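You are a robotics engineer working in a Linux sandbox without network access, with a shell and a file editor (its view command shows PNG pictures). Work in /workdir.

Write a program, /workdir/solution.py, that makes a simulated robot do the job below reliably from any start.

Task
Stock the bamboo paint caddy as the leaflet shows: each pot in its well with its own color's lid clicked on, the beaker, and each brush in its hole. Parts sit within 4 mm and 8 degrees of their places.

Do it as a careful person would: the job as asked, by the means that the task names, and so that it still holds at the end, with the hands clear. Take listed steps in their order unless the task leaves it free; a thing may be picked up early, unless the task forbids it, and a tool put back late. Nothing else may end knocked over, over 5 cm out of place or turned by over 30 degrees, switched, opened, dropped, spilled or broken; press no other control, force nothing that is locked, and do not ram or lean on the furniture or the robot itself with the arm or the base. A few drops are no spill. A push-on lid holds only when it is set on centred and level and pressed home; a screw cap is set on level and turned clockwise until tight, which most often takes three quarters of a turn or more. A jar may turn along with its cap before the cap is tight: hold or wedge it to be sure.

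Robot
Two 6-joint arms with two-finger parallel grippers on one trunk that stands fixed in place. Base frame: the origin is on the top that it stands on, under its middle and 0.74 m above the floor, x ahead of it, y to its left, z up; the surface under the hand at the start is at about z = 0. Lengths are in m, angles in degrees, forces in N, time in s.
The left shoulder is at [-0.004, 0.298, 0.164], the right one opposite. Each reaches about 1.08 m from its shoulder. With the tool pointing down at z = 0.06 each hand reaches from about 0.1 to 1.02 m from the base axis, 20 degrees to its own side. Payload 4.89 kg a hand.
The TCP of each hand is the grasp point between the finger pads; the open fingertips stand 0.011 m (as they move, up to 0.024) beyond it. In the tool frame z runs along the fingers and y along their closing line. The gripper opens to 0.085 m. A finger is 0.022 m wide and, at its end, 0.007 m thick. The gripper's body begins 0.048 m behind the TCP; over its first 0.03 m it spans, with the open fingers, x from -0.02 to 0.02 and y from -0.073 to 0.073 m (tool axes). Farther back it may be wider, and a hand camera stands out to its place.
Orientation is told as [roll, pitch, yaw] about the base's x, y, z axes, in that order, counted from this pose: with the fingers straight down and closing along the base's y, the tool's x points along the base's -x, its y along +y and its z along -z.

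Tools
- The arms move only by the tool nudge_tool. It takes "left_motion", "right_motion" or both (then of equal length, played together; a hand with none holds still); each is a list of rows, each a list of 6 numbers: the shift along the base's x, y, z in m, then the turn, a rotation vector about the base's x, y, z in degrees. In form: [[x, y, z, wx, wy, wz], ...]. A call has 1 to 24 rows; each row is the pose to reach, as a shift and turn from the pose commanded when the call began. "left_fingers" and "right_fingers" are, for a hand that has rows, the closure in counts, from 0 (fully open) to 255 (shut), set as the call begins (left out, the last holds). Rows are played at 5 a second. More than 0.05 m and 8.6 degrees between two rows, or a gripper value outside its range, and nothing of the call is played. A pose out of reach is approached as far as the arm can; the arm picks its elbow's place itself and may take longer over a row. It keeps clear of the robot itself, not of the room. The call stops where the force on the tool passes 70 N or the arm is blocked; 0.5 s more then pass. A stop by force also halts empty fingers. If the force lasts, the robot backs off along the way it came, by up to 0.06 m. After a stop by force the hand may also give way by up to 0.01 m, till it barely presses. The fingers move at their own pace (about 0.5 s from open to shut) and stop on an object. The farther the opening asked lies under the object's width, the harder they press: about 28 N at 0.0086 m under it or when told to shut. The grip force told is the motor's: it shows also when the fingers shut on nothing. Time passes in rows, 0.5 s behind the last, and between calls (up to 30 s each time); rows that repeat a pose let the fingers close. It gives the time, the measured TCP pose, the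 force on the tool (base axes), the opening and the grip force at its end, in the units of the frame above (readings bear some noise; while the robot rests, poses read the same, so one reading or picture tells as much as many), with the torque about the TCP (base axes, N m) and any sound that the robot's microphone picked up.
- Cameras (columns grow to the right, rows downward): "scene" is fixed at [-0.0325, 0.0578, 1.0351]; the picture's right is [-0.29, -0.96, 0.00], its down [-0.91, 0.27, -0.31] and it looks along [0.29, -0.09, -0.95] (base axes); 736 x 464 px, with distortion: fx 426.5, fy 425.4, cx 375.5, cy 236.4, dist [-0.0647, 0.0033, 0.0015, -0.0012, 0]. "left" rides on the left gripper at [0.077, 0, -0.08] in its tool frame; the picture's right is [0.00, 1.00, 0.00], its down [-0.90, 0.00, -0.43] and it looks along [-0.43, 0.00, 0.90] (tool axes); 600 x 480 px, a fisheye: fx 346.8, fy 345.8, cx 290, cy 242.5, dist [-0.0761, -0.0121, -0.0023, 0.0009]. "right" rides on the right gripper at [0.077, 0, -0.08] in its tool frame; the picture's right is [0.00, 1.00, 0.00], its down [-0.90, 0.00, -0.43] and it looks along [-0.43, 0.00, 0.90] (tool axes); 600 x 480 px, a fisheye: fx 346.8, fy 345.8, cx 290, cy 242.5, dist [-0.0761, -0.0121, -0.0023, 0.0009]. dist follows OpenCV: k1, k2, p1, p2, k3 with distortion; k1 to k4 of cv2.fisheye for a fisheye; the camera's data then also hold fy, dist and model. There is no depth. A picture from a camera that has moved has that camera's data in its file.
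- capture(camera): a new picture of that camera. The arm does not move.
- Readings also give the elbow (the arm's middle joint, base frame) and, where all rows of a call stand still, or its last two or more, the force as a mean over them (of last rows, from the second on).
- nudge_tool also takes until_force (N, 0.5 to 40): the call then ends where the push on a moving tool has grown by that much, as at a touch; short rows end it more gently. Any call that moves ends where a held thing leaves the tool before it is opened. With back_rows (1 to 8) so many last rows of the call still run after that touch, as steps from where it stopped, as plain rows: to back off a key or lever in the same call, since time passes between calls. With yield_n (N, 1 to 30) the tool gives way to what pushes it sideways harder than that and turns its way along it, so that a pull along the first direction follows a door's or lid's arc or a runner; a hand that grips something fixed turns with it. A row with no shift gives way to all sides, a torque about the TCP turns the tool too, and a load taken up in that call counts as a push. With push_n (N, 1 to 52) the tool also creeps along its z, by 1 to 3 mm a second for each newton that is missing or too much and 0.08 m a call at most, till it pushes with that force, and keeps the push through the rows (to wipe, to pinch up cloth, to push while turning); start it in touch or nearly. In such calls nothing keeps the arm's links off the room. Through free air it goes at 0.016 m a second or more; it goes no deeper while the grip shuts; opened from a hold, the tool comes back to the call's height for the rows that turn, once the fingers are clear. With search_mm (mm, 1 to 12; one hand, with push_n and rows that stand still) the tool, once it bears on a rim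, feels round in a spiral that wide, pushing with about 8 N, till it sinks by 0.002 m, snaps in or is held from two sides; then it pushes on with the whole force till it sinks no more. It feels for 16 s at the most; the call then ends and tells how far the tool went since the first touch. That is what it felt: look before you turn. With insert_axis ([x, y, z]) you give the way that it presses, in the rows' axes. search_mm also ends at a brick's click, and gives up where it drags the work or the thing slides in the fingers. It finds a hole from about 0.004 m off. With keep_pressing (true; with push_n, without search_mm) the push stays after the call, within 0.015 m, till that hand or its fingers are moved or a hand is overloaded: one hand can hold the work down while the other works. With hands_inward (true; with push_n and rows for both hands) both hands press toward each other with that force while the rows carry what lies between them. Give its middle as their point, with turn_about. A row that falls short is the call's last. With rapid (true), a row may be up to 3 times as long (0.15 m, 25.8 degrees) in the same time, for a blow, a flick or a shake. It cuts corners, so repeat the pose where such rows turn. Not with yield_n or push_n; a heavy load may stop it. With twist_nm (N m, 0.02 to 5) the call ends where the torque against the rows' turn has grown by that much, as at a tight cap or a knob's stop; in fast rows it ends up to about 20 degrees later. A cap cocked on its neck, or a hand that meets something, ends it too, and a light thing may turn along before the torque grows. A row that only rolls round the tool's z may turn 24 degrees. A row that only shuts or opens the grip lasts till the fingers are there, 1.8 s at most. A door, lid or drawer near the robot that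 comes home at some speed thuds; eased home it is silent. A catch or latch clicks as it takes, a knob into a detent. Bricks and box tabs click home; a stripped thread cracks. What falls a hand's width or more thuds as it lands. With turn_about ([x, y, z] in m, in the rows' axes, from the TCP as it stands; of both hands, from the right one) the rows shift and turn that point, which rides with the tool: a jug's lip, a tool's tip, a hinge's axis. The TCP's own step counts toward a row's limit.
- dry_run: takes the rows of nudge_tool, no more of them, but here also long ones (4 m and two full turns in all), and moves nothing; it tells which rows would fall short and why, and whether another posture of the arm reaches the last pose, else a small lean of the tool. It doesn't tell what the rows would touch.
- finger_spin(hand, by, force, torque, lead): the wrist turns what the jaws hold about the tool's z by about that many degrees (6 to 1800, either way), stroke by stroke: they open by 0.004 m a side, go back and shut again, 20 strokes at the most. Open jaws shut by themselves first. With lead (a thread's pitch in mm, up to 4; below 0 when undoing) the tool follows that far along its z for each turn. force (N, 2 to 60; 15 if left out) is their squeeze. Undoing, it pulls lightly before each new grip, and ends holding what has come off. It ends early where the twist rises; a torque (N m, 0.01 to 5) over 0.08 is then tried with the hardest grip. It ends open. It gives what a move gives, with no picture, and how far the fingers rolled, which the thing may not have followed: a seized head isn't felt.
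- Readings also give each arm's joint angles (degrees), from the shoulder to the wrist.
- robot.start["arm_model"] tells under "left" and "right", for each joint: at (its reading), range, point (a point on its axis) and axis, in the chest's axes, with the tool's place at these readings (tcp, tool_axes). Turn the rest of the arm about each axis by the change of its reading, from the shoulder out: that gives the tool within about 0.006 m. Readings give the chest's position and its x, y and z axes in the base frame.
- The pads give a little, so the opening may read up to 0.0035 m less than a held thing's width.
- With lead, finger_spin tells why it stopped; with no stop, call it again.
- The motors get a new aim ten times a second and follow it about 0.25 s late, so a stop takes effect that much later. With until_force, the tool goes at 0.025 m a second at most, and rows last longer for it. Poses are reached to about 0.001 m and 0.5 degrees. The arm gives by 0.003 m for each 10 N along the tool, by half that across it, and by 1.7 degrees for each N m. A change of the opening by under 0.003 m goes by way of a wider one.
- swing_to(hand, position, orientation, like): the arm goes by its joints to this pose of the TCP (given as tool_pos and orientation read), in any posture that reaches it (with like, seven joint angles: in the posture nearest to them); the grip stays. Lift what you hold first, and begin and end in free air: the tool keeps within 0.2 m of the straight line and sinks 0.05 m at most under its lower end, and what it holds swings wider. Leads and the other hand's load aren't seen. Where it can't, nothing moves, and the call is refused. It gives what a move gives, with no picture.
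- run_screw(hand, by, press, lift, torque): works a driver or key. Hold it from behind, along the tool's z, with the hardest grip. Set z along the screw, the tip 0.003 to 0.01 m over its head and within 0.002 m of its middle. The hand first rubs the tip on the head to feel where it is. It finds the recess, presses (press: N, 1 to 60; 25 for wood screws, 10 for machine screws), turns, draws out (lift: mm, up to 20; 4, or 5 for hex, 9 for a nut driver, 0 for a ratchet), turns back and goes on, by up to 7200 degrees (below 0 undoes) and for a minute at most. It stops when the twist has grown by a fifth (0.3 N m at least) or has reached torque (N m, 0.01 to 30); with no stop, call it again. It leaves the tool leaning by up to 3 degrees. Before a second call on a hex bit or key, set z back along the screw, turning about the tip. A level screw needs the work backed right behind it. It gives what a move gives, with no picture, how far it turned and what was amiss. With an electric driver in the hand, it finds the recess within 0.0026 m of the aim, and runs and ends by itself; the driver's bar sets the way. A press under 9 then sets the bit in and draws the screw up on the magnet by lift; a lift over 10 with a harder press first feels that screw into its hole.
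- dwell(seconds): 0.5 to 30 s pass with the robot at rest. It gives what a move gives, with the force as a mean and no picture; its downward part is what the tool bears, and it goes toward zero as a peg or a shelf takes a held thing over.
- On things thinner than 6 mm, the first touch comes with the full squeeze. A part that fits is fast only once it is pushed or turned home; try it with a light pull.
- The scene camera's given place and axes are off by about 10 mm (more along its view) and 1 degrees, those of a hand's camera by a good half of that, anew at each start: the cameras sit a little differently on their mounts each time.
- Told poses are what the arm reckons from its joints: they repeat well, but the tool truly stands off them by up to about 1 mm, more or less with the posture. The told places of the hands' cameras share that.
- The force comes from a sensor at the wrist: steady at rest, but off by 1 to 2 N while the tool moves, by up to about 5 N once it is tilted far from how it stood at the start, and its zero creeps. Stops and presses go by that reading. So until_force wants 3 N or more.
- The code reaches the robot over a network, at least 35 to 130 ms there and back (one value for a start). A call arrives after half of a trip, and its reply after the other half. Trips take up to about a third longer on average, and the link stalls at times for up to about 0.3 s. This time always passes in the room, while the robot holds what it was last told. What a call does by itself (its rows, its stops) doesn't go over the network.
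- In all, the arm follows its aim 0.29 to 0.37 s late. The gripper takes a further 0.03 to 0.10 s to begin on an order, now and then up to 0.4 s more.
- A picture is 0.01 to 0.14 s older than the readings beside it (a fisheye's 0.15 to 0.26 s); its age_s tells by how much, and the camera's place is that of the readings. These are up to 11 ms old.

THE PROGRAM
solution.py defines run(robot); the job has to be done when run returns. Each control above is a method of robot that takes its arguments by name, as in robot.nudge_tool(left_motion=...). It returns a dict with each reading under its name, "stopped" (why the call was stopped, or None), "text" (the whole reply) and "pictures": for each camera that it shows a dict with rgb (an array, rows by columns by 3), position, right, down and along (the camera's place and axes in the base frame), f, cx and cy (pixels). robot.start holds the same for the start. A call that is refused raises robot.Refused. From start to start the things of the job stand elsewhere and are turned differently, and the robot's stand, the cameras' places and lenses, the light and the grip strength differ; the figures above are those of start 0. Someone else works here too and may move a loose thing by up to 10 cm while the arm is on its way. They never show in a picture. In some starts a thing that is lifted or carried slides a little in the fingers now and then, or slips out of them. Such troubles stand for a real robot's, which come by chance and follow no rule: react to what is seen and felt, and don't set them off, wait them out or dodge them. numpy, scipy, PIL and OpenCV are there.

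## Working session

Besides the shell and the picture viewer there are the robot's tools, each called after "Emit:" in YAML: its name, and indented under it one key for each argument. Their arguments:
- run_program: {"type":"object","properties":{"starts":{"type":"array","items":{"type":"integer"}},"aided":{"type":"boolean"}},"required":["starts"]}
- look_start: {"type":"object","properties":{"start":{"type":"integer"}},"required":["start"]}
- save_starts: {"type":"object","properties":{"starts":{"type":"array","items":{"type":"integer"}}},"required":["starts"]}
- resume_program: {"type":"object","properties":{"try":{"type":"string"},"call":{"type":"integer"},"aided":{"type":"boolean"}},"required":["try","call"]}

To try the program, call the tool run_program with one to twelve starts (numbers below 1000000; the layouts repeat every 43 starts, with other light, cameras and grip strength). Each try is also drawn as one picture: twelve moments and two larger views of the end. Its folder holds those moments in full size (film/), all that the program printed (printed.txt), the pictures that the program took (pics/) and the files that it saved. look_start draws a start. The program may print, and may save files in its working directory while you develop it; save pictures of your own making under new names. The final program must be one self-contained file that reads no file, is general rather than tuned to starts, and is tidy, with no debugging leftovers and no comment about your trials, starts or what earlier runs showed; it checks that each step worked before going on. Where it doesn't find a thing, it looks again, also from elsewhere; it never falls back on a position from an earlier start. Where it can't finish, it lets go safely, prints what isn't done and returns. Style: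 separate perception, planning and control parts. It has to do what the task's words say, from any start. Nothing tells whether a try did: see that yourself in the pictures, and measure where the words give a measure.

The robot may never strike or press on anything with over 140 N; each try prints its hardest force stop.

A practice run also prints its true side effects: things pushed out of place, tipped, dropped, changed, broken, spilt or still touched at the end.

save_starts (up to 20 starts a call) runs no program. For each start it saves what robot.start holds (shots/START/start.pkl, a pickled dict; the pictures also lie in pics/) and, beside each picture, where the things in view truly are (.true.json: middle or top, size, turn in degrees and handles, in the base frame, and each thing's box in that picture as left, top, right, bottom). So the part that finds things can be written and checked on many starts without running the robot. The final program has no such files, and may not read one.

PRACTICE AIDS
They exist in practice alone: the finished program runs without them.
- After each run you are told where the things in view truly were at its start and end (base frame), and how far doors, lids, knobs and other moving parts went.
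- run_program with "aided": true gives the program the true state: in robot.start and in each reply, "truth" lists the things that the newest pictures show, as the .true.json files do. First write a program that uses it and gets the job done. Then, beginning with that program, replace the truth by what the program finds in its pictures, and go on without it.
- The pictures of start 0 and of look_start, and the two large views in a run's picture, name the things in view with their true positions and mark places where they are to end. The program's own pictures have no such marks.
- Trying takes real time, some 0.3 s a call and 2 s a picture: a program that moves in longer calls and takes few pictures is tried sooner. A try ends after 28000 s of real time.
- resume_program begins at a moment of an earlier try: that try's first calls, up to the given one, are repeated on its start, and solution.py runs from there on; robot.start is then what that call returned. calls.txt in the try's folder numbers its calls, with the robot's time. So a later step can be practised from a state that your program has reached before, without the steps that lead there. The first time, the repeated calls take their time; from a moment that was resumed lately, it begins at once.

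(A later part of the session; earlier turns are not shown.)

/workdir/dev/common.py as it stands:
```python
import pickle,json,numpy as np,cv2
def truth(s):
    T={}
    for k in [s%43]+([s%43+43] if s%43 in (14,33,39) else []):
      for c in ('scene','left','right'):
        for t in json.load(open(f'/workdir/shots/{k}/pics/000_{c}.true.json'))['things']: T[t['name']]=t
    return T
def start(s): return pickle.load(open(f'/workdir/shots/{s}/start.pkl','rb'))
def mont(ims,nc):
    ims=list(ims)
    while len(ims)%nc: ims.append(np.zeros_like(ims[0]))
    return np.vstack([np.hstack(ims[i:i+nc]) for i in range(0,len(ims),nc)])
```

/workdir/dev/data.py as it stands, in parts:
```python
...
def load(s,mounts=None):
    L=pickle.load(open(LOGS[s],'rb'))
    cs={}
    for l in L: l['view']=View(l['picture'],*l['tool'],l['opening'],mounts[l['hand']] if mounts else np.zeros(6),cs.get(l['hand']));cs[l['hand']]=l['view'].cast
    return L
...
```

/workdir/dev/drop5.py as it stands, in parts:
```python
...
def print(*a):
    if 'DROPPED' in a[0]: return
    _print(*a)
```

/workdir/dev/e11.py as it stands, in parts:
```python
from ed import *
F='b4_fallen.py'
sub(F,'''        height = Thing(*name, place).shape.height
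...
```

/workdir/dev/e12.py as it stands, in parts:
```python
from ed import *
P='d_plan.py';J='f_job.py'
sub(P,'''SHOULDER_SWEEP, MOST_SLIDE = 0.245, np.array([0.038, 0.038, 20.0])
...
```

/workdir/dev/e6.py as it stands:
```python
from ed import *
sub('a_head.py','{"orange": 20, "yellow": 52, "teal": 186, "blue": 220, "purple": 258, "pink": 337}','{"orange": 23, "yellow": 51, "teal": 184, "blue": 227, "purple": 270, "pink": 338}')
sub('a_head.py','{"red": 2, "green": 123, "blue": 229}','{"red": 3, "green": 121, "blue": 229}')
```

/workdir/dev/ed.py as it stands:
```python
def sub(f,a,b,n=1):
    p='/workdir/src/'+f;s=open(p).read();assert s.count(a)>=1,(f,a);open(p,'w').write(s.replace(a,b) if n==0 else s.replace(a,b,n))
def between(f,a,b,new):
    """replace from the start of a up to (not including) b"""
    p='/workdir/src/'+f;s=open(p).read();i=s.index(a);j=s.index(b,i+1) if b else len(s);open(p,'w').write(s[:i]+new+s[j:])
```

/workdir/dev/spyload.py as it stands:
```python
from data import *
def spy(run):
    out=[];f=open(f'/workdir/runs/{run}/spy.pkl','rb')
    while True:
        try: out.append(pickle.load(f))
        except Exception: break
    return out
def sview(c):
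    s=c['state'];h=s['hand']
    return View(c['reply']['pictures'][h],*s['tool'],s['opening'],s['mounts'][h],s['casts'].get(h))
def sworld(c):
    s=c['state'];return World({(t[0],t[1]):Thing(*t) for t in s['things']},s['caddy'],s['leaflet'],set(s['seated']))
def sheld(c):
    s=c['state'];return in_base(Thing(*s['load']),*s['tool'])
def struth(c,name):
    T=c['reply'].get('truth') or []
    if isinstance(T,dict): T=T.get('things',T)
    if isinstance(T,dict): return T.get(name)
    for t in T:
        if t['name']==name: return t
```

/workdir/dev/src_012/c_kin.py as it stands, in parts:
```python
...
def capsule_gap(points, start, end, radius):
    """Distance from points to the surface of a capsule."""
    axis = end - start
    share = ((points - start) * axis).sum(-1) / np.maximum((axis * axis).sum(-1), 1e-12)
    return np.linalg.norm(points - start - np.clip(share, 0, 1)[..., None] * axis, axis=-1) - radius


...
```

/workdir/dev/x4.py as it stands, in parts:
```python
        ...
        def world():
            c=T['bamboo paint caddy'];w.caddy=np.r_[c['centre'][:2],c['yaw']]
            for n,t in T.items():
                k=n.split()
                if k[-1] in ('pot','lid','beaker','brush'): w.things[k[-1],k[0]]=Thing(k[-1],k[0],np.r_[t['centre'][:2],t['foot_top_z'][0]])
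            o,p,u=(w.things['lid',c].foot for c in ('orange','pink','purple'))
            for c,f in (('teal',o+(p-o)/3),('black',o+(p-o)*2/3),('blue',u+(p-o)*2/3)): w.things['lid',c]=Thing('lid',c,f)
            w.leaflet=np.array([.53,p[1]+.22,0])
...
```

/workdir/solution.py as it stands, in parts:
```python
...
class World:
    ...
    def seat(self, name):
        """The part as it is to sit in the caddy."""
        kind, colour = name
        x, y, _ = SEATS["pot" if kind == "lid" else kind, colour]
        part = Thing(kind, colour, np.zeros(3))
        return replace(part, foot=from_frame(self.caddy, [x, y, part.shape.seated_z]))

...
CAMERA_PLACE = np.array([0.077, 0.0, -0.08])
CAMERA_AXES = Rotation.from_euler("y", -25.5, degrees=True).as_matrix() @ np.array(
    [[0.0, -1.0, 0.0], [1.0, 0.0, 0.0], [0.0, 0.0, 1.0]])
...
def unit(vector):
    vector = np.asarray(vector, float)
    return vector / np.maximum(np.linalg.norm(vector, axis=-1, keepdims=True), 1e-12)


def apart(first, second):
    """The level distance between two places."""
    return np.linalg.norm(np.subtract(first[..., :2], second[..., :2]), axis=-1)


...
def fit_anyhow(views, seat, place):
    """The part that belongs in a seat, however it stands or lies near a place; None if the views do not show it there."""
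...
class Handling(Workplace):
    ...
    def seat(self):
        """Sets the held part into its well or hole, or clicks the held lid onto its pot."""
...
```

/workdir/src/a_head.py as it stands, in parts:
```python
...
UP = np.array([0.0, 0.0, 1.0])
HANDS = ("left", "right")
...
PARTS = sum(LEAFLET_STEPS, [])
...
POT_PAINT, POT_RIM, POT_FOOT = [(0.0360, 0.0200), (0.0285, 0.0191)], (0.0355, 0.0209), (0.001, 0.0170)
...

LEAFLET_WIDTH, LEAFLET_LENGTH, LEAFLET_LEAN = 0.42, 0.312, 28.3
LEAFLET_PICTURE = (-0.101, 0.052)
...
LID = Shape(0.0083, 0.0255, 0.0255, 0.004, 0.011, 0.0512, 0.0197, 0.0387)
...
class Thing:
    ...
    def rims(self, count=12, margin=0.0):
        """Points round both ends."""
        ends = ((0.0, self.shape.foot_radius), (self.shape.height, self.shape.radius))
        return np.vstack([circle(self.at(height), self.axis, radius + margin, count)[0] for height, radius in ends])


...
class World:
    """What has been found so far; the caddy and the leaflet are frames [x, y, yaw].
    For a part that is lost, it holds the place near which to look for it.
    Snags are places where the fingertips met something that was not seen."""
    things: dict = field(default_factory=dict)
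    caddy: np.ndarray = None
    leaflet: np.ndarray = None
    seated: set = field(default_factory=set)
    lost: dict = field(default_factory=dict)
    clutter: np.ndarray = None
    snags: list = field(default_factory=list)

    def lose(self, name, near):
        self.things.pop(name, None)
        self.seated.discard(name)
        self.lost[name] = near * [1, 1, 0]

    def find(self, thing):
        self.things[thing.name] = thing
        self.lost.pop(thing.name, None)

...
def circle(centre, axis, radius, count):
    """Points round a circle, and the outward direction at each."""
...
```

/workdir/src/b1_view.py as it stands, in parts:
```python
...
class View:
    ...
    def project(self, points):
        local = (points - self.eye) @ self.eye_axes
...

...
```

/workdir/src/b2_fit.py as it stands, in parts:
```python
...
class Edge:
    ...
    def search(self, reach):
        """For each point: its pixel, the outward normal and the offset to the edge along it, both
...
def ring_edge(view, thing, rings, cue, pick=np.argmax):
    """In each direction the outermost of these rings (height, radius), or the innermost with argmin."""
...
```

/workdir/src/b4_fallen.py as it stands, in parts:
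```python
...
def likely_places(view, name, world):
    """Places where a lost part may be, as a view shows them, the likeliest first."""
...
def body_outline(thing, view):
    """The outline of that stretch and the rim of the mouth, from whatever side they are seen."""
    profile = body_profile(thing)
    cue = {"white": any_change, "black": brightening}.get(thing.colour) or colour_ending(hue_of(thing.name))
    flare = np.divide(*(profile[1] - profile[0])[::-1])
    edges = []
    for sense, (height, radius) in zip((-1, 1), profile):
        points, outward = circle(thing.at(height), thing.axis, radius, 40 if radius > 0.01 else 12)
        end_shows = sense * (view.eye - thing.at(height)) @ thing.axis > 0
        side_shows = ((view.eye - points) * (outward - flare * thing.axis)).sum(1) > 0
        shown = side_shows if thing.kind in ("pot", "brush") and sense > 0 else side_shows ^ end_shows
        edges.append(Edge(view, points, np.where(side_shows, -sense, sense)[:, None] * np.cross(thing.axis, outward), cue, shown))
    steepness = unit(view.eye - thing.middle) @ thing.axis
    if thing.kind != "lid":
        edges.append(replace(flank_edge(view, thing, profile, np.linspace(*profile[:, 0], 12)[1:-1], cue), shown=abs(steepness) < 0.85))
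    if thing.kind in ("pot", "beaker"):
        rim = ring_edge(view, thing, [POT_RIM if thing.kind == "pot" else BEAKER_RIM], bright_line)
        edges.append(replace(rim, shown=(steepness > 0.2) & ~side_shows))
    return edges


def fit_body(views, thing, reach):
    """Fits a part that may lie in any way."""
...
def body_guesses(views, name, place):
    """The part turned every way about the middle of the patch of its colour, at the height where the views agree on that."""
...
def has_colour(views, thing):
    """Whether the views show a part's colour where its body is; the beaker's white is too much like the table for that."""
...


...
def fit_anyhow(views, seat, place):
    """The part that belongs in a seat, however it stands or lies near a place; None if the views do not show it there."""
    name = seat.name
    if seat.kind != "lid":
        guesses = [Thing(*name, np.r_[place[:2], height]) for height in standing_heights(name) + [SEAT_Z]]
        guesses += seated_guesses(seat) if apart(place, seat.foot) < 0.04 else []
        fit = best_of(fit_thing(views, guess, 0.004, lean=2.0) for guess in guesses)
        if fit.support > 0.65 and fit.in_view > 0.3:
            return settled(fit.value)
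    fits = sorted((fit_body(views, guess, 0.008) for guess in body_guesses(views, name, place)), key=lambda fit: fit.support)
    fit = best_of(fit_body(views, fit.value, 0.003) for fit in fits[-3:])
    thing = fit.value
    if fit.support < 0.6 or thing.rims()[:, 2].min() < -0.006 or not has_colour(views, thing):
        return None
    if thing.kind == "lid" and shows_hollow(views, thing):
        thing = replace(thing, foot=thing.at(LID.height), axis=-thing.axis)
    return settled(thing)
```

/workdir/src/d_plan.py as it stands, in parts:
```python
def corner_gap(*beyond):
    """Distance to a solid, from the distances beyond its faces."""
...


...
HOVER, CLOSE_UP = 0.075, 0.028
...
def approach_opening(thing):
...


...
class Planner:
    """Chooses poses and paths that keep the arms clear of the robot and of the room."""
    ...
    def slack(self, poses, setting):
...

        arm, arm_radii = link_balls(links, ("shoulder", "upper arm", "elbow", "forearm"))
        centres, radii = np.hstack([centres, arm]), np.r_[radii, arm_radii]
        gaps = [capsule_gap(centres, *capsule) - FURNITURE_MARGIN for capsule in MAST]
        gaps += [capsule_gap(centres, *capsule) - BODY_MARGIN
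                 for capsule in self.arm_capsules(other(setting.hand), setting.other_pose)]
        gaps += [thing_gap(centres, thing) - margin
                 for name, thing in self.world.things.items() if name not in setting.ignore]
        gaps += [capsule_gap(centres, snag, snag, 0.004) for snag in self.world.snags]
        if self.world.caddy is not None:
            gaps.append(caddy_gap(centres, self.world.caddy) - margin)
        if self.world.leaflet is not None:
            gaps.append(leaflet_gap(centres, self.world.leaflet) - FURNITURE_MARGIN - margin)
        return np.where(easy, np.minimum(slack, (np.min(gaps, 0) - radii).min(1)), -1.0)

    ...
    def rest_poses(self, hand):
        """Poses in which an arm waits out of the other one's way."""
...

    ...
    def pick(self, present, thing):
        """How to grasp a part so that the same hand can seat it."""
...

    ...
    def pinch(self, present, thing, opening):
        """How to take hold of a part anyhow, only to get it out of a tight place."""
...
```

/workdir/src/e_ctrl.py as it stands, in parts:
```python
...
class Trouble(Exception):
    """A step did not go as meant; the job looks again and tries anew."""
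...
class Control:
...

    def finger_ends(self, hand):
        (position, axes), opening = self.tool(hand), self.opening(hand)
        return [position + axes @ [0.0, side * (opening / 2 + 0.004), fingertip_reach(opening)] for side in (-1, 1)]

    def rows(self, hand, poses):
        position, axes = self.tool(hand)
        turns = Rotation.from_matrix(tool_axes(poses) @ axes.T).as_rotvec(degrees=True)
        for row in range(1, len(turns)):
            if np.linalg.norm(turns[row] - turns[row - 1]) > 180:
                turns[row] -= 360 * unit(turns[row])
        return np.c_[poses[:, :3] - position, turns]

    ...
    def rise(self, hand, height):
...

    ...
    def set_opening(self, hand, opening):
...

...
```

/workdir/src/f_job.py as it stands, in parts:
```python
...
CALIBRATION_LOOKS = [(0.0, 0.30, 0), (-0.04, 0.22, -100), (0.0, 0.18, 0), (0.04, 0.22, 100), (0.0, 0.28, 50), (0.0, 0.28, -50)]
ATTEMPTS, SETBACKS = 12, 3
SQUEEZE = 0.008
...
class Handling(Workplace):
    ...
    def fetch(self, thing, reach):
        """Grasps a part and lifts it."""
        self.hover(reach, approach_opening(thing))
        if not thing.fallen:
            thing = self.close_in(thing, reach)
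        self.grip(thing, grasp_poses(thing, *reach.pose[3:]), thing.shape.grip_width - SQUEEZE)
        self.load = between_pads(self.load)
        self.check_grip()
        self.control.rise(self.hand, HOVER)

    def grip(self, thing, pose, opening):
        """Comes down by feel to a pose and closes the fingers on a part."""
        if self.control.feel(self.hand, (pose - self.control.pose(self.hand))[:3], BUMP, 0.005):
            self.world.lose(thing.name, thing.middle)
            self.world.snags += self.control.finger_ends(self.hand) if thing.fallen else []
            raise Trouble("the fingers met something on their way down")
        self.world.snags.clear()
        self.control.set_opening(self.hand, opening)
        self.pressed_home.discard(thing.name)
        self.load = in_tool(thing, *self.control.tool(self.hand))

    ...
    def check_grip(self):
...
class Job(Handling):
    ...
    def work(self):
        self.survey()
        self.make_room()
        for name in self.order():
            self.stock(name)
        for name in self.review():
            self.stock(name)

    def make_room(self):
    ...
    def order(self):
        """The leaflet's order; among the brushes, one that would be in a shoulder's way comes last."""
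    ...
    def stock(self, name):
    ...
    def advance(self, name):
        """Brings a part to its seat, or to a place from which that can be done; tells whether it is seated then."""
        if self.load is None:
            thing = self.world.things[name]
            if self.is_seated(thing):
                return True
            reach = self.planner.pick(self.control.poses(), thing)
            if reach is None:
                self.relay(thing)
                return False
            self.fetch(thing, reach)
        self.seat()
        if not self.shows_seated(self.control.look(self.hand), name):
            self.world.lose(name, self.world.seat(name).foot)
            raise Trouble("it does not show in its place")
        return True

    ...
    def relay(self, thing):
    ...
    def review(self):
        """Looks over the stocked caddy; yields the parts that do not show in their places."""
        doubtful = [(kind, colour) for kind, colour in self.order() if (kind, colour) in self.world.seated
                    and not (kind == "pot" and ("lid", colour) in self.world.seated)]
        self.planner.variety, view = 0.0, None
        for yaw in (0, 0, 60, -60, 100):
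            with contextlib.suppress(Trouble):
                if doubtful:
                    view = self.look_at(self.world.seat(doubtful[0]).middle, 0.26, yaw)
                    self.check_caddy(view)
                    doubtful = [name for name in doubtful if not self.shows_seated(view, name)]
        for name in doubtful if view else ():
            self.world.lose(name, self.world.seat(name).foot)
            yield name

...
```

View /tmp/a.png

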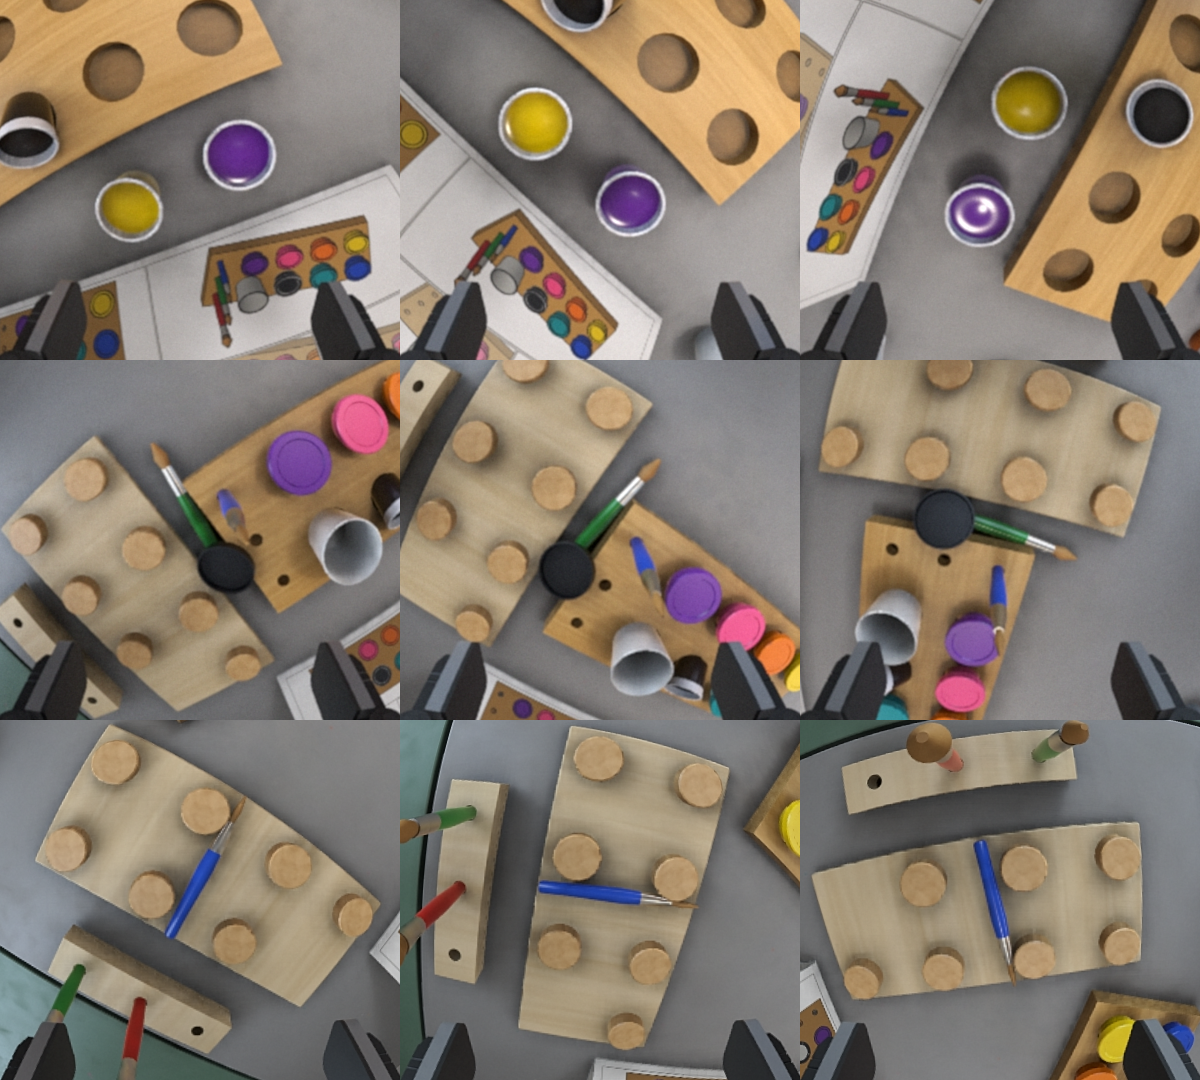

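```bash
cd /workdir/dev; grep -B2 "PRINT blue brush: the fingers" ../runs/030_start2/spy.txt | grep stopped | cut -c1-100; cat > t11.py <<'E'
from spyload import *
np.set_printoptions(precision=2,suppress=True,linewidth=200)
S=spy('030_start10');C={c['n']:c for c in S};name=('pot','black')
w=sworld(C[58]);w.lose(name,np.array([.41,-.07,0]))
P=likely_places(sview(C[58]),name,w);print(P)
views=[sview(C[n]) for n in (61,64,67)]
fs=sorted([fit_body(views,g,0.008) for g in body_guesses(views,name,P[0])],key=lambda f:-f.support)
print(body_guesses(views,name,P[0])[0].middle)
for f in fs[:4]:
    f2=fit_body(views,f.value,0.003);print('->',f2.value.middle*1e3,f2.value.axis,round(f2.value.lean),f.support,f2.support,has_colour(views,f2.value))
    print([ (int(e.search(0)[3].sum()),int((e.search(0)[4]&(abs(e.search(0)[2])<1)).sum())) for v in views for e in body_outline(f2.value,v)])
b=fit_body(views,fs[0].value,0.003).value
ims=[]
for v in views:
    c=v.project(np.array([.416,-.071,.034])).astype(int);im=cv2.resize(v.rgb.clip(0,255).astype(np.uint8),None,fx=3,fy=3,interpolation=cv2.INTER_CUBIC)
    for e in body_outline(b,v):
        for p in v.project(e.points)[np.ones(len(e.points),bool)&e.shown]: cv2.circle(im,(p*3+1).astype(int).tolist(),1,(0,255,0),-1)
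    ims.append(im[3*c[1]-200:3*c[1]+200,3*c[0]-200:3*c[0]+200])
cv2.imwrite('/tmp/a.png',np.hstack(ims)[...,::-1])
E
OMP_NUM_THREADS=1 python t11.py
```

```text
465 682.1 r 16 [0.3598, -0.3027, 0.0394] [0.5, 50.0, 97.2] F [0.5, -1.0, -1.0] w 0.0295 0.0 stopped 
482 714.0 r 16 [0.3649, -0.3464, 0.0486] [0.0, -0.1, -83.4] F [0.6, 0.3, 1.1] w 0.0305 0.0 stopped i
499 745.6 r 16 [0.3584, -0.2882, 0.0485] [-0.3, -0.2, -83.6] F [1.1, 1.1, 1.2] w 0.03 0.1 stopped in
520 786.4 l 16 [0.3655, -0.3622, 0.051] [-0.2, -19.9, -83.6] F [0.6, 0.2, 1.5] w 0.03 0.1 stopped in
542 823.0 r 16 [0.3609, -0.3079, 0.0469] [0.0, -0.3, 96.7] F [0.7, -0.2, 1.9] w 0.0451 0.1 stopped i
565 867.3 l 16 [0.3651, -0.3457, 0.0469] [0.0, -0.1, -83.7] F [0.2, 0.3, 1.4] w 0.0451 0.0 stopped i
593 920.8 r 16 [0.3582, -0.2883, 0.0468] [0.0, 0.1, 96.5] F [0.5, 0.2, 1.1] w 0.0451 0.0 stopped in 
618 966.9 r 16 [0.36, -0.3026, 0.0392] [0.0, 49.9, 96.6] F [0.8, -1.3, -1.0] w 0.0305 0.0 stopped in
641 1009.7 l 16 [0.3584, -0.2878, 0.0489] [-0.1, -0.6, -83.4] F [0.8, 0.1, 1.3] w 0.03 0.1 stopped i
667 1060.1 l 16 [0.3642, -0.3465, 0.0486] [-0.3, 0.1, -83.7] F [0.5, 0.9, 1.5] w 0.0305 0.0 stopped 
[array([ 0.43, -0.07,  0.02]), array([0.5 , 0.01, 0.02]), array([ 0.42, -0.24,  0.02]), array([0.55, 0.19, 0.02])]
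[ 0.43 -0.07  0.03]
-> [416.83 -71.11  33.35] [ 0.7  -0.07  0.71] 45 0.5567010309278352 0.5379310344827587 True
[(18, 10), (18, 17), (20, 8), (22, 13), (17, 10), (17, 17), (20, 1), (23, 22), (15, 11), (15, 14), (20, 2), (25, 22)]
-> [416.83 -71.07  33.31] [ 0.7  -0.07  0.71] 45 0.5551724137931034 0.5448275862068968 True
[(18, 10), (18, 16), (20, 9), (22, 13), (17, 9), (17, 17), (20, 1), (23, 22), (15, 11), (15, 14), (20, 2), (25, 21)]
-> [416.82 -71.09  33.29] [ 0.7  -0.07  0.71] 45 0.5532646048109967 0.5413793103448277 True
[(18, 10), (18, 16), (20, 9), (22, 13), (17, 9), (17, 17), (20, 1), (23, 22), (15, 11), (15, 14), (20, 2), (25, 22)]
-> [420.52 -73.31  34.05] [0.53 0.03 0.84] 32 0.41700404858299595 0.41700404858299595 True
[(17, 7), (17, 11), (20, 5), (23, 5), (17, 8), (17, 12), (20, 6), (23, 7), (13, 7), (13, 12), (0, 0), (27, 10)]
```

```bash
cd /workdir/dev; cat > t12.py <<'E'
from spyload import *
import glob,re,sys
out=[]
for d in sorted(glob.glob('/workdir/runs/*')):
  try: L=open(d+'/spy.txt').read().split('\n')
  except Exception: continue
  if not any('RELOCATE' in l for l in L): continue
  C={c['n']:c for c in spy(d.split('/')[-1])};groups=[]
  for l in L:
    if 'capture' in l and 'sweep' in l: sw=int(l.split()[0]);new=True
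    if 'capture' in l and 'look_round' in l:
      if new or len(groups[-1][1])==3: groups.append((sw,[]))
      new=False;groups[-1][1].append(int(l.split()[0]))
    m=re.search(r"RELOCATE \('(\w+)', '(\w+)'\)",l)
    if m:
      name=(m[1],m[2]);T=None
      for sw,cur in groups:
        for n in cur+[sw]:
          for t in C[n]['reply'].get('truth') or []:
            k=t['name'].split()
            if (k[-1],k[0])==name: T=(np.array(t['centre']),t['tilt'])
      out+=[(d.split('/')[-1],name,[C[n] for n in cur],C[sw],T) for sw,cur in groups if T and C[sw].get('state') and len(cur)>1]
      groups=[]
for o in out:
  for c in o[2]+[o[3]]:
    h=c['state']['hand'];c['reply']={'pictures':{h:c['reply']['pictures'][h]}}
pickle.dump(out,open('/tmp/reloc.pkl','wb'));print(len(out))
E
python t12.py; cat > t13.py <<'E'
from spyload import *
import solution,sys
np.set_printoptions(precision=0,suppress=True,linewidth=200)
R=pickle.load(open('/tmp/reloc.pkl','rb'))
last=[]
bo=solution.best_of
def spyb(f):
    r=bo(f);last.append(r);return r
solution.best_of=spyb
for run,name,cs,sw,(T,tilt) in R[int(sys.argv[1])::2]:
    w=sworld(sw);views=[sview(c) for c in cs];w.lose(name,T)
    # aim point
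    A=np.zeros((3,3));b=np.zeros(3)
    for c in cs:
        p,ax=c['state']['tool'];e=p+ax@CAMERA_PLACE;s=ax@CAMERA_AXES@unit([0,-.15,1]);M=np.eye(3)-np.outer(s,s);A+=M;b+=M@e
    P=np.linalg.lstsq(A,b,rcond=None)[0]
    t=fit_anyhow(views,w.seat(name),P);f=last[-1]
    err=np.linalg.norm(f.value.middle-T)*1e3;ok=err<5 and abs((t or f.value).lean-tilt)<12
    print('GOOD' if ok and t else 'MISS' if not t and apart(P,T)<.05 else 'none' if not t else 'BAD',run,cs[0]['n'],name,'aim %.0f err %.1f lean %.0f/%d sup %.2f view %.2f'%(apart(P,T)*1e3,err,(t or f.value).lean,tilt,f.support,f.in_view),flush=True)
E
cat > t13.sh <<'E'
cd /workdir/dev; export OMP_NUM_THREADS=1; python t13.py 0 >/tmp/o1 & python t13.py 1 > /tmp/o2; wait; cat /tmp/o1 /tmp/o2 | sort > /tmp/o; cut -d' ' -f1 /tmp/o | uniq -c; grep -E '^(BAD|MISS)' /tmp/o; grep ^none /tmp/o | sort -k13 -r | head -5; grep ^GOOD /tmp/o | sort -k13 | head -5;  grep ^GOOD /tmp/o | sort -k15 | head -4
E
sh t13.sh
```

```text
293Traceback (most recent call last):
  File "/workdir/dev/t13.py", line 17, in <module>
    t=fit_anyhow(views,w.seat(name),P);f=last[-1]
                                         ~~~~^^^^
IndexError: list index out of range
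Traceback (most recent call last):
  File "/workdir/dev/t13.py", line 17, in <module>
    t=fit_anyhow(views,w.seat(name),P);f=last[-1]
                                         ~~~~^^^^
IndexError: list index out of range
```

```bash
cd /workdir/dev; head -8 data.py; sed -i 's/^bo=solution.best_of/G=fit_anyhow.__globals__;bo=G["best_of"]/; s/^solution.best_of=spyb/G["best_of"]=spyb/; s/import solution,sys/import sys/' t13.py; sh t13.sh
```

```text
import glob,os
exec(''.join(open(f).read() for f in sorted(glob.glob('/workdir/src/*.py'))))
from common import *
np.set_printoptions(precision=2,suppress=True,linewidth=200)
LOGS={int(f.split('start')[1].split('/')[0]):f for f in ['/workdir/runs/009_start20/log.pkl']+sorted(glob.glob('/workdir/runs/010_*/log.pkl'))}
def load(s,mounts=None):
    L=pickle.load(open(LOGS[s],'rb'))
    cs={}
      1 BAD
    175 GOOD
     28 MISS
     89 none
BAD 030_start10 70 ('pot', 'black') aim 115 err 11.6 lean 144/45 sup 0.61 view 0.87
MISS 018_start3 329 ('brush', 'green') aim 27 err 89.4 lean 52/0 sup 0.00 view 0.00
MISS 018_start3 396 ('brush', 'red') aim 13 err 36.0 lean 147/0 sup 0.18 view 1.00
MISS 018_start3 430 ('brush', 'red') aim 21 err 16.0 lean 44/0 sup 0.18 view 1.00
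MISS 018_start3 454 ('brush', 'red') aim 35 err 24.1 lean 32/0 sup 0.19 view 1.00
MISS 018_start3 466 ('brush', 'red') aim 19 err 42.4 lean 141/0 sup 0.18 view 1.00
MISS 018_start3 550 ('brush', 'red') aim 27 err 38.3 lean 149/0 sup 0.18 view 1.00
MISS 018_start3 571 ('brush', 'red') aim 46 err 58.8 lean 142/0 sup 0.22 view 1.00
MISS 018_start3 583 ('brush', 'red') aim 29 err 35.5 lean 137/0 sup 0.20 view 1.00
MISS 018_start8 228 ('brush', 'red') aim 11 err 38.3 lean 31/0 sup 0.12 view 1.00
MISS 018_start8 274 ('brush', 'red') aim 32 err 50.2 lean 143/0 sup 0.20 view 1.00
MISS 018_start8 308 ('brush', 'red') aim 28 err 11.5 lean 38/0 sup 0.19 view 1.00
MISS 018_start8 400 ('brush', 'red') aim 47 err 50.0 lean 146/0 sup 0.17 view 1.00
MISS 018_start8 412 ('brush', 'red') aim 38 err 120.5 lean 40/0 sup 0.00 view 0.00
MISS 018_start8 427 ('brush', 'red') aim 42 err 113.6 lean 44/0 sup 0.00 view 0.00
MISS 028_start32 567 ('lid', 'orange') aim 47 err 59.8 lean 33/36 sup 0.33 view 1.00
MISS 028_start34 824 ('brush', 'green') aim 26 err 3.1 lean 94/90 sup 0.68 view 1.00
MISS 028_start34 836 ('brush', 'green') aim 26 err 38.5 lean 41/90 sup 0.33 view 1.00
MISS 028_start37 605 ('lid', 'orange') aim 15 err 7.4 lean 15/27 sup 0.32 view 1.00
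MISS 028_start37 626 ('lid', 'orange') aim 23 err 29.9 lean 37/27 sup 0.28 view 1.00
MISS 028_start37 783 ('lid', 'orange') aim 32 err 28.2 lean 28/27 sup 0.32 view 1.00
MISS 030_start10 595 ('brush', 'green') aim 10 err 25.7 lean 46/90 sup 0.37 view 1.00
MISS 030_start10 607 ('brush', 'green') aim 7 err 55.4 lean 143/90 sup 0.51 view 1.00
MISS 030_start10 61 ('pot', 'black') aim 17 err 1.1 lean 45/45 sup 0.55 view 1.00
MISS 030_start20 130 ('pot', 'black') aim 19 err 1.6 lean 39/40 sup 0.56 view 1.00
MISS 030_start20 182 ('pot', 'black') aim 49 err 15.5 lean 177/40 sup 0.47 view 1.00
MISS 030_start20 337 ('pot', 'black') aim 28 err 34.0 lean 40/40 sup 0.24 view 1.00
MISS 030_start20 576 ('pot', 'black') aim 20 err 1.5 lean 39/40 sup 0.60 view 1.00
MISS 030_start20 90 ('pot', 'black') aim 13 err 1.1 lean 40/40 sup 0.52 view 1.00
none 030_start20 248 ('pot', 'black') aim 264 err 278.4 lean 149/40 sup 0.56 view 1.00
none 030_start20 386 ('pot', 'black') aim 521 err 474.1 lean 117/40 sup 0.56 view 0.47
none 030_start20 267 ('pot', 'black') aim 271 err 277.6 lean 141/40 sup 0.51 view 0.97
none 030_start20 149 ('pot', 'black') aim 232 err 279.4 lean 138/40 sup 0.50 view 1.00
none 030_start20 109 ('pot', 'black') aim 231 err 277.0 lean 163/40 sup 0.45 view 1.00
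GOOD 028_start37 826 ('lid', 'yellow') aim 4 err 0.2 lean 0/0 sup 0.64 view 1.00
GOOD 028_start32 630 ('lid', 'yellow') aim 4 err 0.9 lean 0/0 sup 0.66 view 1.00
GOOD 028_start37 858 ('lid', 'yellow') aim 3 err 0.8 lean 0/0 sup 0.68 view 1.00
GOOD 028_start35 279 ('pot', 'yellow') aim 3 err 1.5 lean 180/180 sup 0.69 view 1.00
GOOD 028_start37 842 ('lid', 'yellow') aim 3 err 0.6 lean 0/0 sup 0.69 view 1.00
GOOD 016_start3 348 ('lid', 'purple') aim 1 err 1.8 lean 180/180 sup 0.93 view 0.95
GOOD 016_start1 168 ('pot', 'pink') aim 9 err 0.2 lean 81/81 sup 0.91 view 1.00
GOOD 016_start1 191 ('pot', 'pink') aim 1 err 0.3 lean 0/0 sup 0.88 view 1.00
GOOD 016_start1 252 ('pot', 'yellow') aim 4 err 0.3 lean 0/0 sup 0.88 view 1.00
```

View /tmp/a.png

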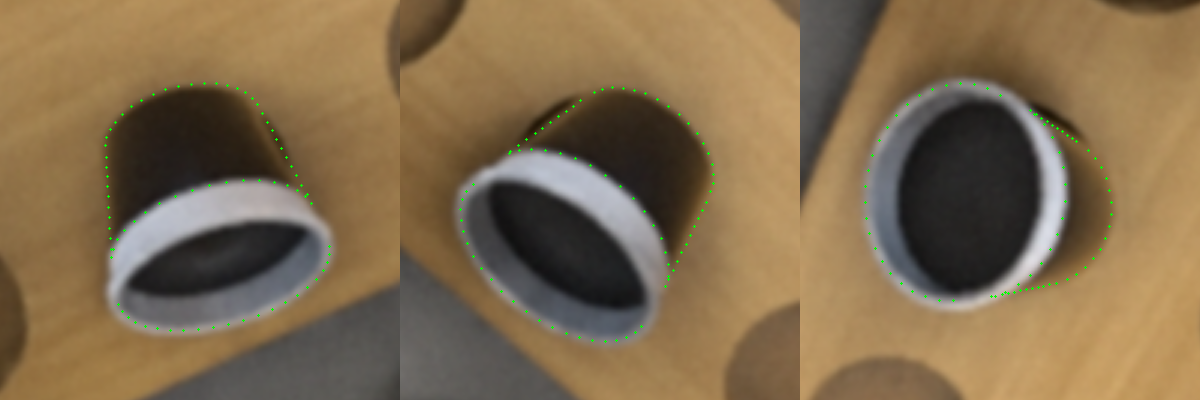

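```bash
cd /workdir/dev; python - <<'E'
from ed import *
sub('b4_fallen.py','''        edges.append(replace(rim, shown=(steepness > 0.2) & ~side_shows))
''','''        edges.append(replace(rim, shown=(steepness > 0.2) & ~side_shows))
    if thing.kind == "pot":
        edges.append(replace(ring_edge(view, thing, POT_PAINT, whitening, np.argmin), shown=steepness > 0.35))
''')
E
sed -i "s/^for run,name,cs,sw,(T,tilt) in R\[/R=[r for r in R if not (r[0][:3]=='018' and r[1]==('brush','red'))]\nfor run,name,cs,sw,(T,tilt) in R[/" t13.py; sh t13.sh; grep "^GOOD.*'pot'" /tmp/o | grep -v " 0/0" | sort -k13 | head -20;  grep -E "DROP|RELOCATE|PRINT|SHIFTED|SETDOWN" ../runs/030_start20/spy.txt | grep -E "black" | uniq | cut -c1-150
```

```text
    177 GOOD
     12 MISS
     73 none
MISS 018_start3 329 ('brush', 'green') aim 27 err 89.4 lean 52/0 sup 0.00 view 0.00
MISS 028_start32 567 ('lid', 'orange') aim 47 err 59.8 lean 33/36 sup 0.33 view 1.00
MISS 028_start34 824 ('brush', 'green') aim 26 err 3.1 lean 94/90 sup 0.68 view 1.00
MISS 028_start34 836 ('brush', 'green') aim 26 err 38.5 lean 41/90 sup 0.33 view 1.00
MISS 028_start37 605 ('lid', 'orange') aim 15 err 7.4 lean 15/27 sup 0.32 view 1.00
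MISS 028_start37 626 ('lid', 'orange') aim 23 err 29.9 lean 37/27 sup 0.28 view 1.00
MISS 028_start37 783 ('lid', 'orange') aim 32 err 28.2 lean 28/27 sup 0.32 view 1.00
MISS 030_start10 595 ('brush', 'green') aim 10 err 25.7 lean 46/90 sup 0.37 view 1.00
MISS 030_start10 607 ('brush', 'green') aim 7 err 55.4 lean 143/90 sup 0.51 view 1.00
MISS 030_start20 130 ('pot', 'black') aim 19 err 0.7 lean 40/40 sup 0.58 view 1.00
MISS 030_start20 182 ('pot', 'black') aim 49 err 15.5 lean 177/40 sup 0.48 view 1.00
MISS 030_start20 337 ('pot', 'black') aim 28 err 19.4 lean 118/40 sup 0.24 view 1.00
none 030_start20 248 ('pot', 'black') aim 264 err 278.4 lean 149/40 sup 0.56 view 1.00
none 030_start20 386 ('pot', 'black') aim 521 err 474.1 lean 117/40 sup 0.56 view 0.47
none 030_start20 267 ('pot', 'black') aim 271 err 277.6 lean 141/40 sup 0.51 view 0.97
none 030_start20 149 ('pot', 'black') aim 232 err 279.4 lean 138/40 sup 0.50 view 1.00
none 030_start20 109 ('pot', 'black') aim 231 err 277.0 lean 163/40 sup 0.45 view 1.00
GOOD 030_start20 90 ('pot', 'black') aim 13 err 0.7 lean 40/40 sup 0.61 view 1.00
GOOD 030_start10 61 ('pot', 'black') aim 17 err 0.9 lean 45/45 sup 0.62 view 1.00
GOOD 030_start20 576 ('pot', 'black') aim 20 err 1.0 lean 40/40 sup 0.62 view 1.00
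GOOD 028_start37 826 ('lid', 'yellow') aim 4 err 0.2 lean 0/0 sup 0.64 view 1.00
GOOD 028_start32 630 ('lid', 'yellow') aim 4 err 0.9 lean 0/0 sup 0.66 view 1.00
GOOD 030_start10 70 ('pot', 'black') aim 115 err 0.3 lean 45/45 sup 0.68 view 0.86
GOOD 016_start3 348 ('lid', 'purple') aim 1 err 1.8 lean 180/180 sup 0.93 view 0.95
GOOD 016_start1 168 ('pot', 'pink') aim 9 err 0.2 lean 81/81 sup 0.87 view 1.00
GOOD 016_start1 191 ('pot', 'pink') aim 1 err 0.3 lean 0/0 sup 0.88 view 1.00
GOOD 030_start20 90 ('pot', 'black') aim 13 err 0.7 lean 40/40 sup 0.61 view 1.00
GOOD 030_start10 61 ('pot', 'black') aim 17 err 0.9 lean 45/45 sup 0.62 view 1.00
GOOD 030_start20 576 ('pot', 'black') aim 20 err 1.0 lean 40/40 sup 0.62 view 1.00
GOOD 030_start10 70 ('pot', 'black') aim 115 err 0.3 lean 45/45 sup 0.68 view 0.86
GOOD 028_start35 279 ('pot', 'yellow') aim 3 err 1.5 lean 180/180 sup 0.69 view 1.00
GOOD 030_start36 355 ('pot', 'yellow') aim 10 err 0.3 lean 80/82 sup 0.69 view 1.00
GOOD 028_start34 112 ('pot', 'teal') aim 4 err 1.0 lean 81/81 sup 0.70 view 1.00
GOOD 030_start20 687 ('pot', 'purple') aim 10 err 1.2 lean 32/32 sup 0.71 view 1.00
GOOD 028_start37 370 ('pot', 'yellow') aim 12 err 1.1 lean 81/81 sup 0.72 view 1.00
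GOOD 030_start7 329 ('pot', 'yellow') aim 1 err 1.8 lean 180/180 sup 0.72 view 1.00
GOOD 028_start37 148 ('pot', 'teal') aim 10 err 1.0 lean 81/82 sup 0.73 view 1.00
GOOD 028_start37 259 ('pot', 'purple') aim 3 err 1.0 lean 79/81 sup 0.73 view 1.00
GOOD 030_start10 343 ('pot', 'yellow') aim 1 err 1.5 lean 180/180 sup 0.73 view 1.00
GOOD 028_start35 304 ('pot', 'yellow') aim 10 err 1.3 lean 81/81 sup 0.74 view 1.00
GOOD 028_start37 340 ('pot', 'yellow') aim 3 err 0.7 lean 81/81 sup 0.74 view 1.00
GOOD 030_start10 235 ('pot', 'pink') aim 8 err 0.8 lean 180/180 sup 0.74 view 1.00
GOOD 030_start20 728 ('pot', 'pink') aim 8 err 0.9 lean 35/36 sup 0.74 view 1.00
GOOD 028_start34 85 ('pot', 'teal') aim 1 err 1.3 lean 180/180 sup 0.75 view 1.00
GOOD 030_start7 352 ('pot', 'yellow') aim 11 err 0.8 lean 81/81 sup 0.75 view 1.00
GOOD 028_start32 230 ('pot', 'yellow') aim 2 err 1.4 lean 78/81 sup 0.76 view 1.00
   # DROP ('pot', 'black') [ 366.9 -324.5  103.4]
   # RELOCATE ('pot', 'black') (array([ 360.3, -312.9,   32.3]), 39, True) ([0.361, -0.314, 0.033], 40)
```

```bash
cd /workdir/dev; grep -E "^(none|MISS)" /tmp/o | awk '{split($11,a,"/"); if (a[1]<60) print}' | sort -k13 -r | head -6; python - <<'E'
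from ed import *
sub('b4_fallen.py','''    if fit.support < 0.6 or thing.rims()[:, 2].min() < -0.006 or not has_colour(views, thing):
''','''    may_be_sunk = thing.kind == "pot" and thing.lean < 60
    if fit.support < (0.52 if may_be_sunk else 0.6) or thing.rims()[:, 2].min() < -0.009 or not has_colour(views, thing):
''')
sub('f_job.py','''            self.world.snags.clear()
            raise Trouble("neither hand can get at it")''','''            self.world.snags.clear()
            self.world.lose(thing.name, thing.middle)
            raise Trouble("neither hand can get at it")''')
E
sh t13.sh | head -18
```

```text
MISS 030_start20 130 ('pot', 'black') aim 19 err 0.7 lean 40/40 sup 0.58 view 1.00
MISS 030_start10 595 ('brush', 'green') aim 10 err 25.7 lean 46/90 sup 0.37 view 1.00
none 028_start37 706 ('lid', 'orange') aim 59 err 27.0 lean 33/27 sup 0.34 view 1.00
none 028_start37 554 ('lid', 'pink') aim 165 err 165.9 lean 36/0 sup 0.33 view 1.00
none 028_start35 591 ('lid', 'orange') aim 86 err 93.7 lean 34/180 sup 0.33 view 1.00
MISS 028_start34 836 ('brush', 'green') aim 26 err 38.5 lean 41/90 sup 0.33 view 1.00
    179 GOOD
     10 MISS
     73 none
MISS 018_start3 329 ('brush', 'green') aim 27 err 89.4 lean 52/0 sup 0.00 view 0.00
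MISS 028_start32 567 ('lid', 'orange') aim 47 err 59.8 lean 33/36 sup 0.33 view 1.00
MISS 028_start34 836 ('brush', 'green') aim 26 err 38.5 lean 41/90 sup 0.33 view 1.00
MISS 028_start37 605 ('lid', 'orange') aim 15 err 7.4 lean 15/27 sup 0.32 view 1.00
MISS 028_start37 626 ('lid', 'orange') aim 23 err 29.9 lean 37/27 sup 0.28 view 1.00
MISS 028_start37 783 ('lid', 'orange') aim 32 err 28.2 lean 28/27 sup 0.32 view 1.00
MISS 030_start10 595 ('brush', 'green') aim 10 err 25.7 lean 46/90 sup 0.37 view 1.00
MISS 030_start10 607 ('brush', 'green') aim 7 err 55.4 lean 143/90 sup 0.51 view 1.00
MISS 030_start20 182 ('pot', 'black') aim 49 err 15.5 lean 177/40 sup 0.48 view 1.00
MISS 030_start20 337 ('pot', 'black') aim 28 err 19.4 lean 118/40 sup 0.24 view 1.00
none 030_start20 248 ('pot', 'black') aim 264 err 278.4 lean 149/40 sup 0.56 view 1.00
none 030_start20 386 ('pot', 'black') aim 521 err 474.1 lean 117/40 sup 0.56 view 0.47
none 030_start20 267 ('pot', 'black') aim 271 err 277.6 lean 141/40 sup 0.51 view 0.97
none 030_start20 149 ('pot', 'black') aim 232 err 279.4 lean 138/40 sup 0.50 view 1.00
none 030_start20 109 ('pot', 'black') aim 231 err 277.0 lean 163/40 sup 0.45 view 1.00
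```

```bash
cd /workdir/dev; python - <<'E'
from ed import *
sub('a_head.py','''
    Snags are places where the fingertips met something that was not seen."""''','''
    The tray's pegs are known from the lids that were taken off them."""''')
sub('a_head.py','    snags: list','    pegs: list')
sub('a_head.py','''LEAFLET_WIDTH, LEAFLET_LENGTH''','''PEG_RADIUS, PEG_TOP = 0.017, 0.026
LEAFLET_WIDTH, LEAFLET_LENGTH''')
sub('d_plan.py','''        gaps += [capsule_gap(centres, snag, snag, 0.004) for snag in self.world.snags]
''','''        gaps += [corner_gap(apart(centres, peg) - PEG_RADIUS, centres[..., 2] - PEG_TOP) for peg in self.world.pegs]
''')
sub('f_job.py','''            self.world.snags += self.control.finger_ends(self.hand) if thing.fallen else []
''','')
sub('f_job.py','''        self.world.snags.clear()
        self.control.set_opening(self.hand, opening)
''','''        self.control.set_opening(self.hand, opening)
''')
sub('f_job.py','''            self.world.snags.clear()
''','')
sub('f_job.py','''        self.check_grip()
        self.control.rise(self.hand, HOVER)

    def grip(''','''        self.check_grip()
        if thing.kind == "lid" and abs(thing.foot[2] - LID.stock_z) < 0.002:
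            self.world.pegs.append(thing.foot)
        self.control.rise(self.hand, HOVER)

    def grip(''')
between('e_ctrl.py','    def finger_ends','    def rows(','')
E
cat > t14.py <<'E'
from spyload import *
np.set_printoptions(precision=3,suppress=True,linewidth=200)
for run,ns,name,T in (('030_start2',(456,459,462),('brush','blue'),[.362,-.34,.016]),('028_start34',(973,976,979),('brush','red'),[.336,-.31,.016]),('028_start34',(824,827,830),('brush','green'),[.36,-.22,.02])):
  S=spy(run);C={c['n']:c for c in S}
  first=next(c for c in S if c.get('state') and len(c['state']['things'])==18)
  w=sworld(C[ns[0]]);w.pegs=[t.foot for t in sworld(first).things.values() if t.kind=='lid'];w.clutter=np.array(w.pegs)
  t=fit_anyhow([sview(C[n]) for n in ns],w.seat(name),np.array(T));w.find(t)
  P=Planner(S[0]['reply'],w);pres={h:P.rest_poses(h)[0] for h in HANDS}
  print(t.middle,P.pick(pres,t),P.relay(pres,t)[1],P.pinch(pres,t,approach_opening(t)))
  v=sview(C[ns[1]]);im=v.rgb.clip(0,255).astype(np.uint8).copy()
  for p in w.pegs:
    for q in v.project(circle(p*[1,1,0]+PEG_TOP*UP,UP,PEG_RADIUS,20)[0]): cv2.circle(im,q.round().astype(int).tolist(),0,(255,0,0),-1)
  if name[1]=='blue': cv2.imwrite('/tmp/a.png',im[:360,100:500,::-1].repeat(2,0).repeat(2,1))
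E
OMP_NUM_THREADS=1 python t14.py
```

```text
[ 0.363 -0.327  0.015] None None Reach(hand='left', other_pose=array([  0.479,  -0.468,   0.38 , -25.   ,   0.   ]), pose=array([  0.363,  -0.327,   0.035, -83.349,   0.   ]), cost=np.float64(1.0881119737952674))
[ 0.337 -0.297  0.014] None None Reach(hand='left', other_pose=array([  0.479,  -0.468,   0.38 , -25.   ,   0.   ]), pose=array([   0.345,   -0.253,    0.03 , -100.751,    0.   ]), cost=np.float64(4.934448250436153))
[ 0.388 -0.217  0.005] None None None
```

View /tmp/a.png

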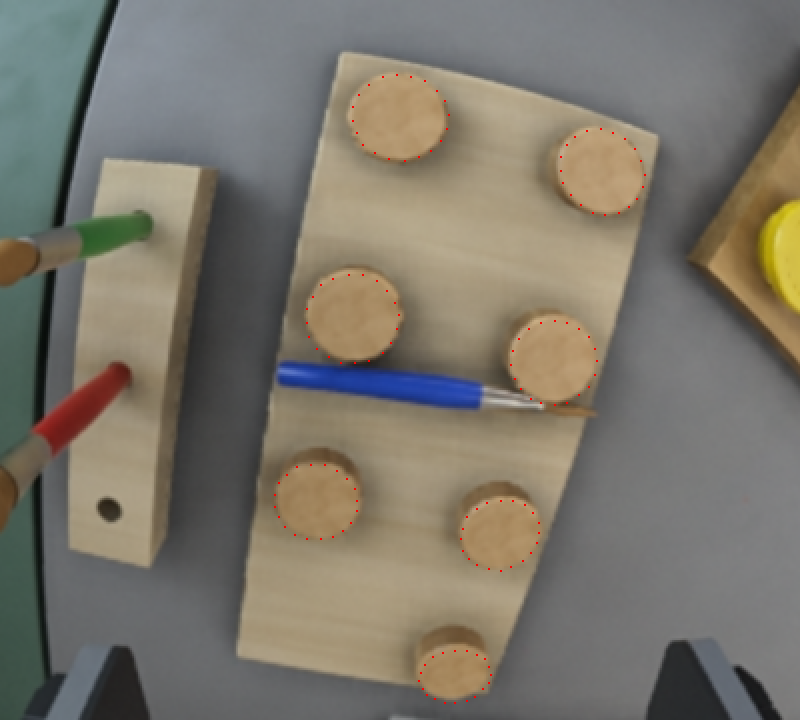

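```bash
cd /workdir/dev; python - <<'E'
from ed import *
sub('a_head.py','PEG_RADIUS, PEG_TOP = 0.017,','PEG_RADIUS, PEG_TOP = 0.018,')
sub('f_job.py','''        for name in self.order():
            self.stock(name)
        for name in self.review():
            self.stock(name)
''','''        for _ in range(ROUNDS):
            for name in self.order():
                if name not in self.world.seated:
                    self.stock(name)
            self.review()
            if len(self.world.seated) == len(PARTS):
                return
''')
sub('f_job.py','ATTEMPTS, SETBACKS = 12, 3','ROUNDS, ATTEMPTS, SETBACKS = 3, 12, 3')
sub('f_job.py','''"""Looks over the stocked caddy; yields the parts that do not show in their places."""''','''"""Looks over the stocked caddy; a part that does not show in its place counts as lost."""''')
sub('f_job.py','''            self.world.lose(name, self.world.seat(name).foot)
            yield name
''','''            self.world.lose(name, self.world.seat(name).foot)
''')
E
ls ../runs/029_start247; cat ../runs/029_start247/printed.txt | head -5 | cut -c1-200; ls ../runs/029_start247/film | tail -5
```

```text
calls.txt
film
film.png
pics
printed.txt
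solution.py
spy.pkl
spy.txt
red brush: it does not show in its place
The caddy is stocked.
07_275s.png
08_339s.png
09_424s.png
10_525s.png
11_626s.png
```

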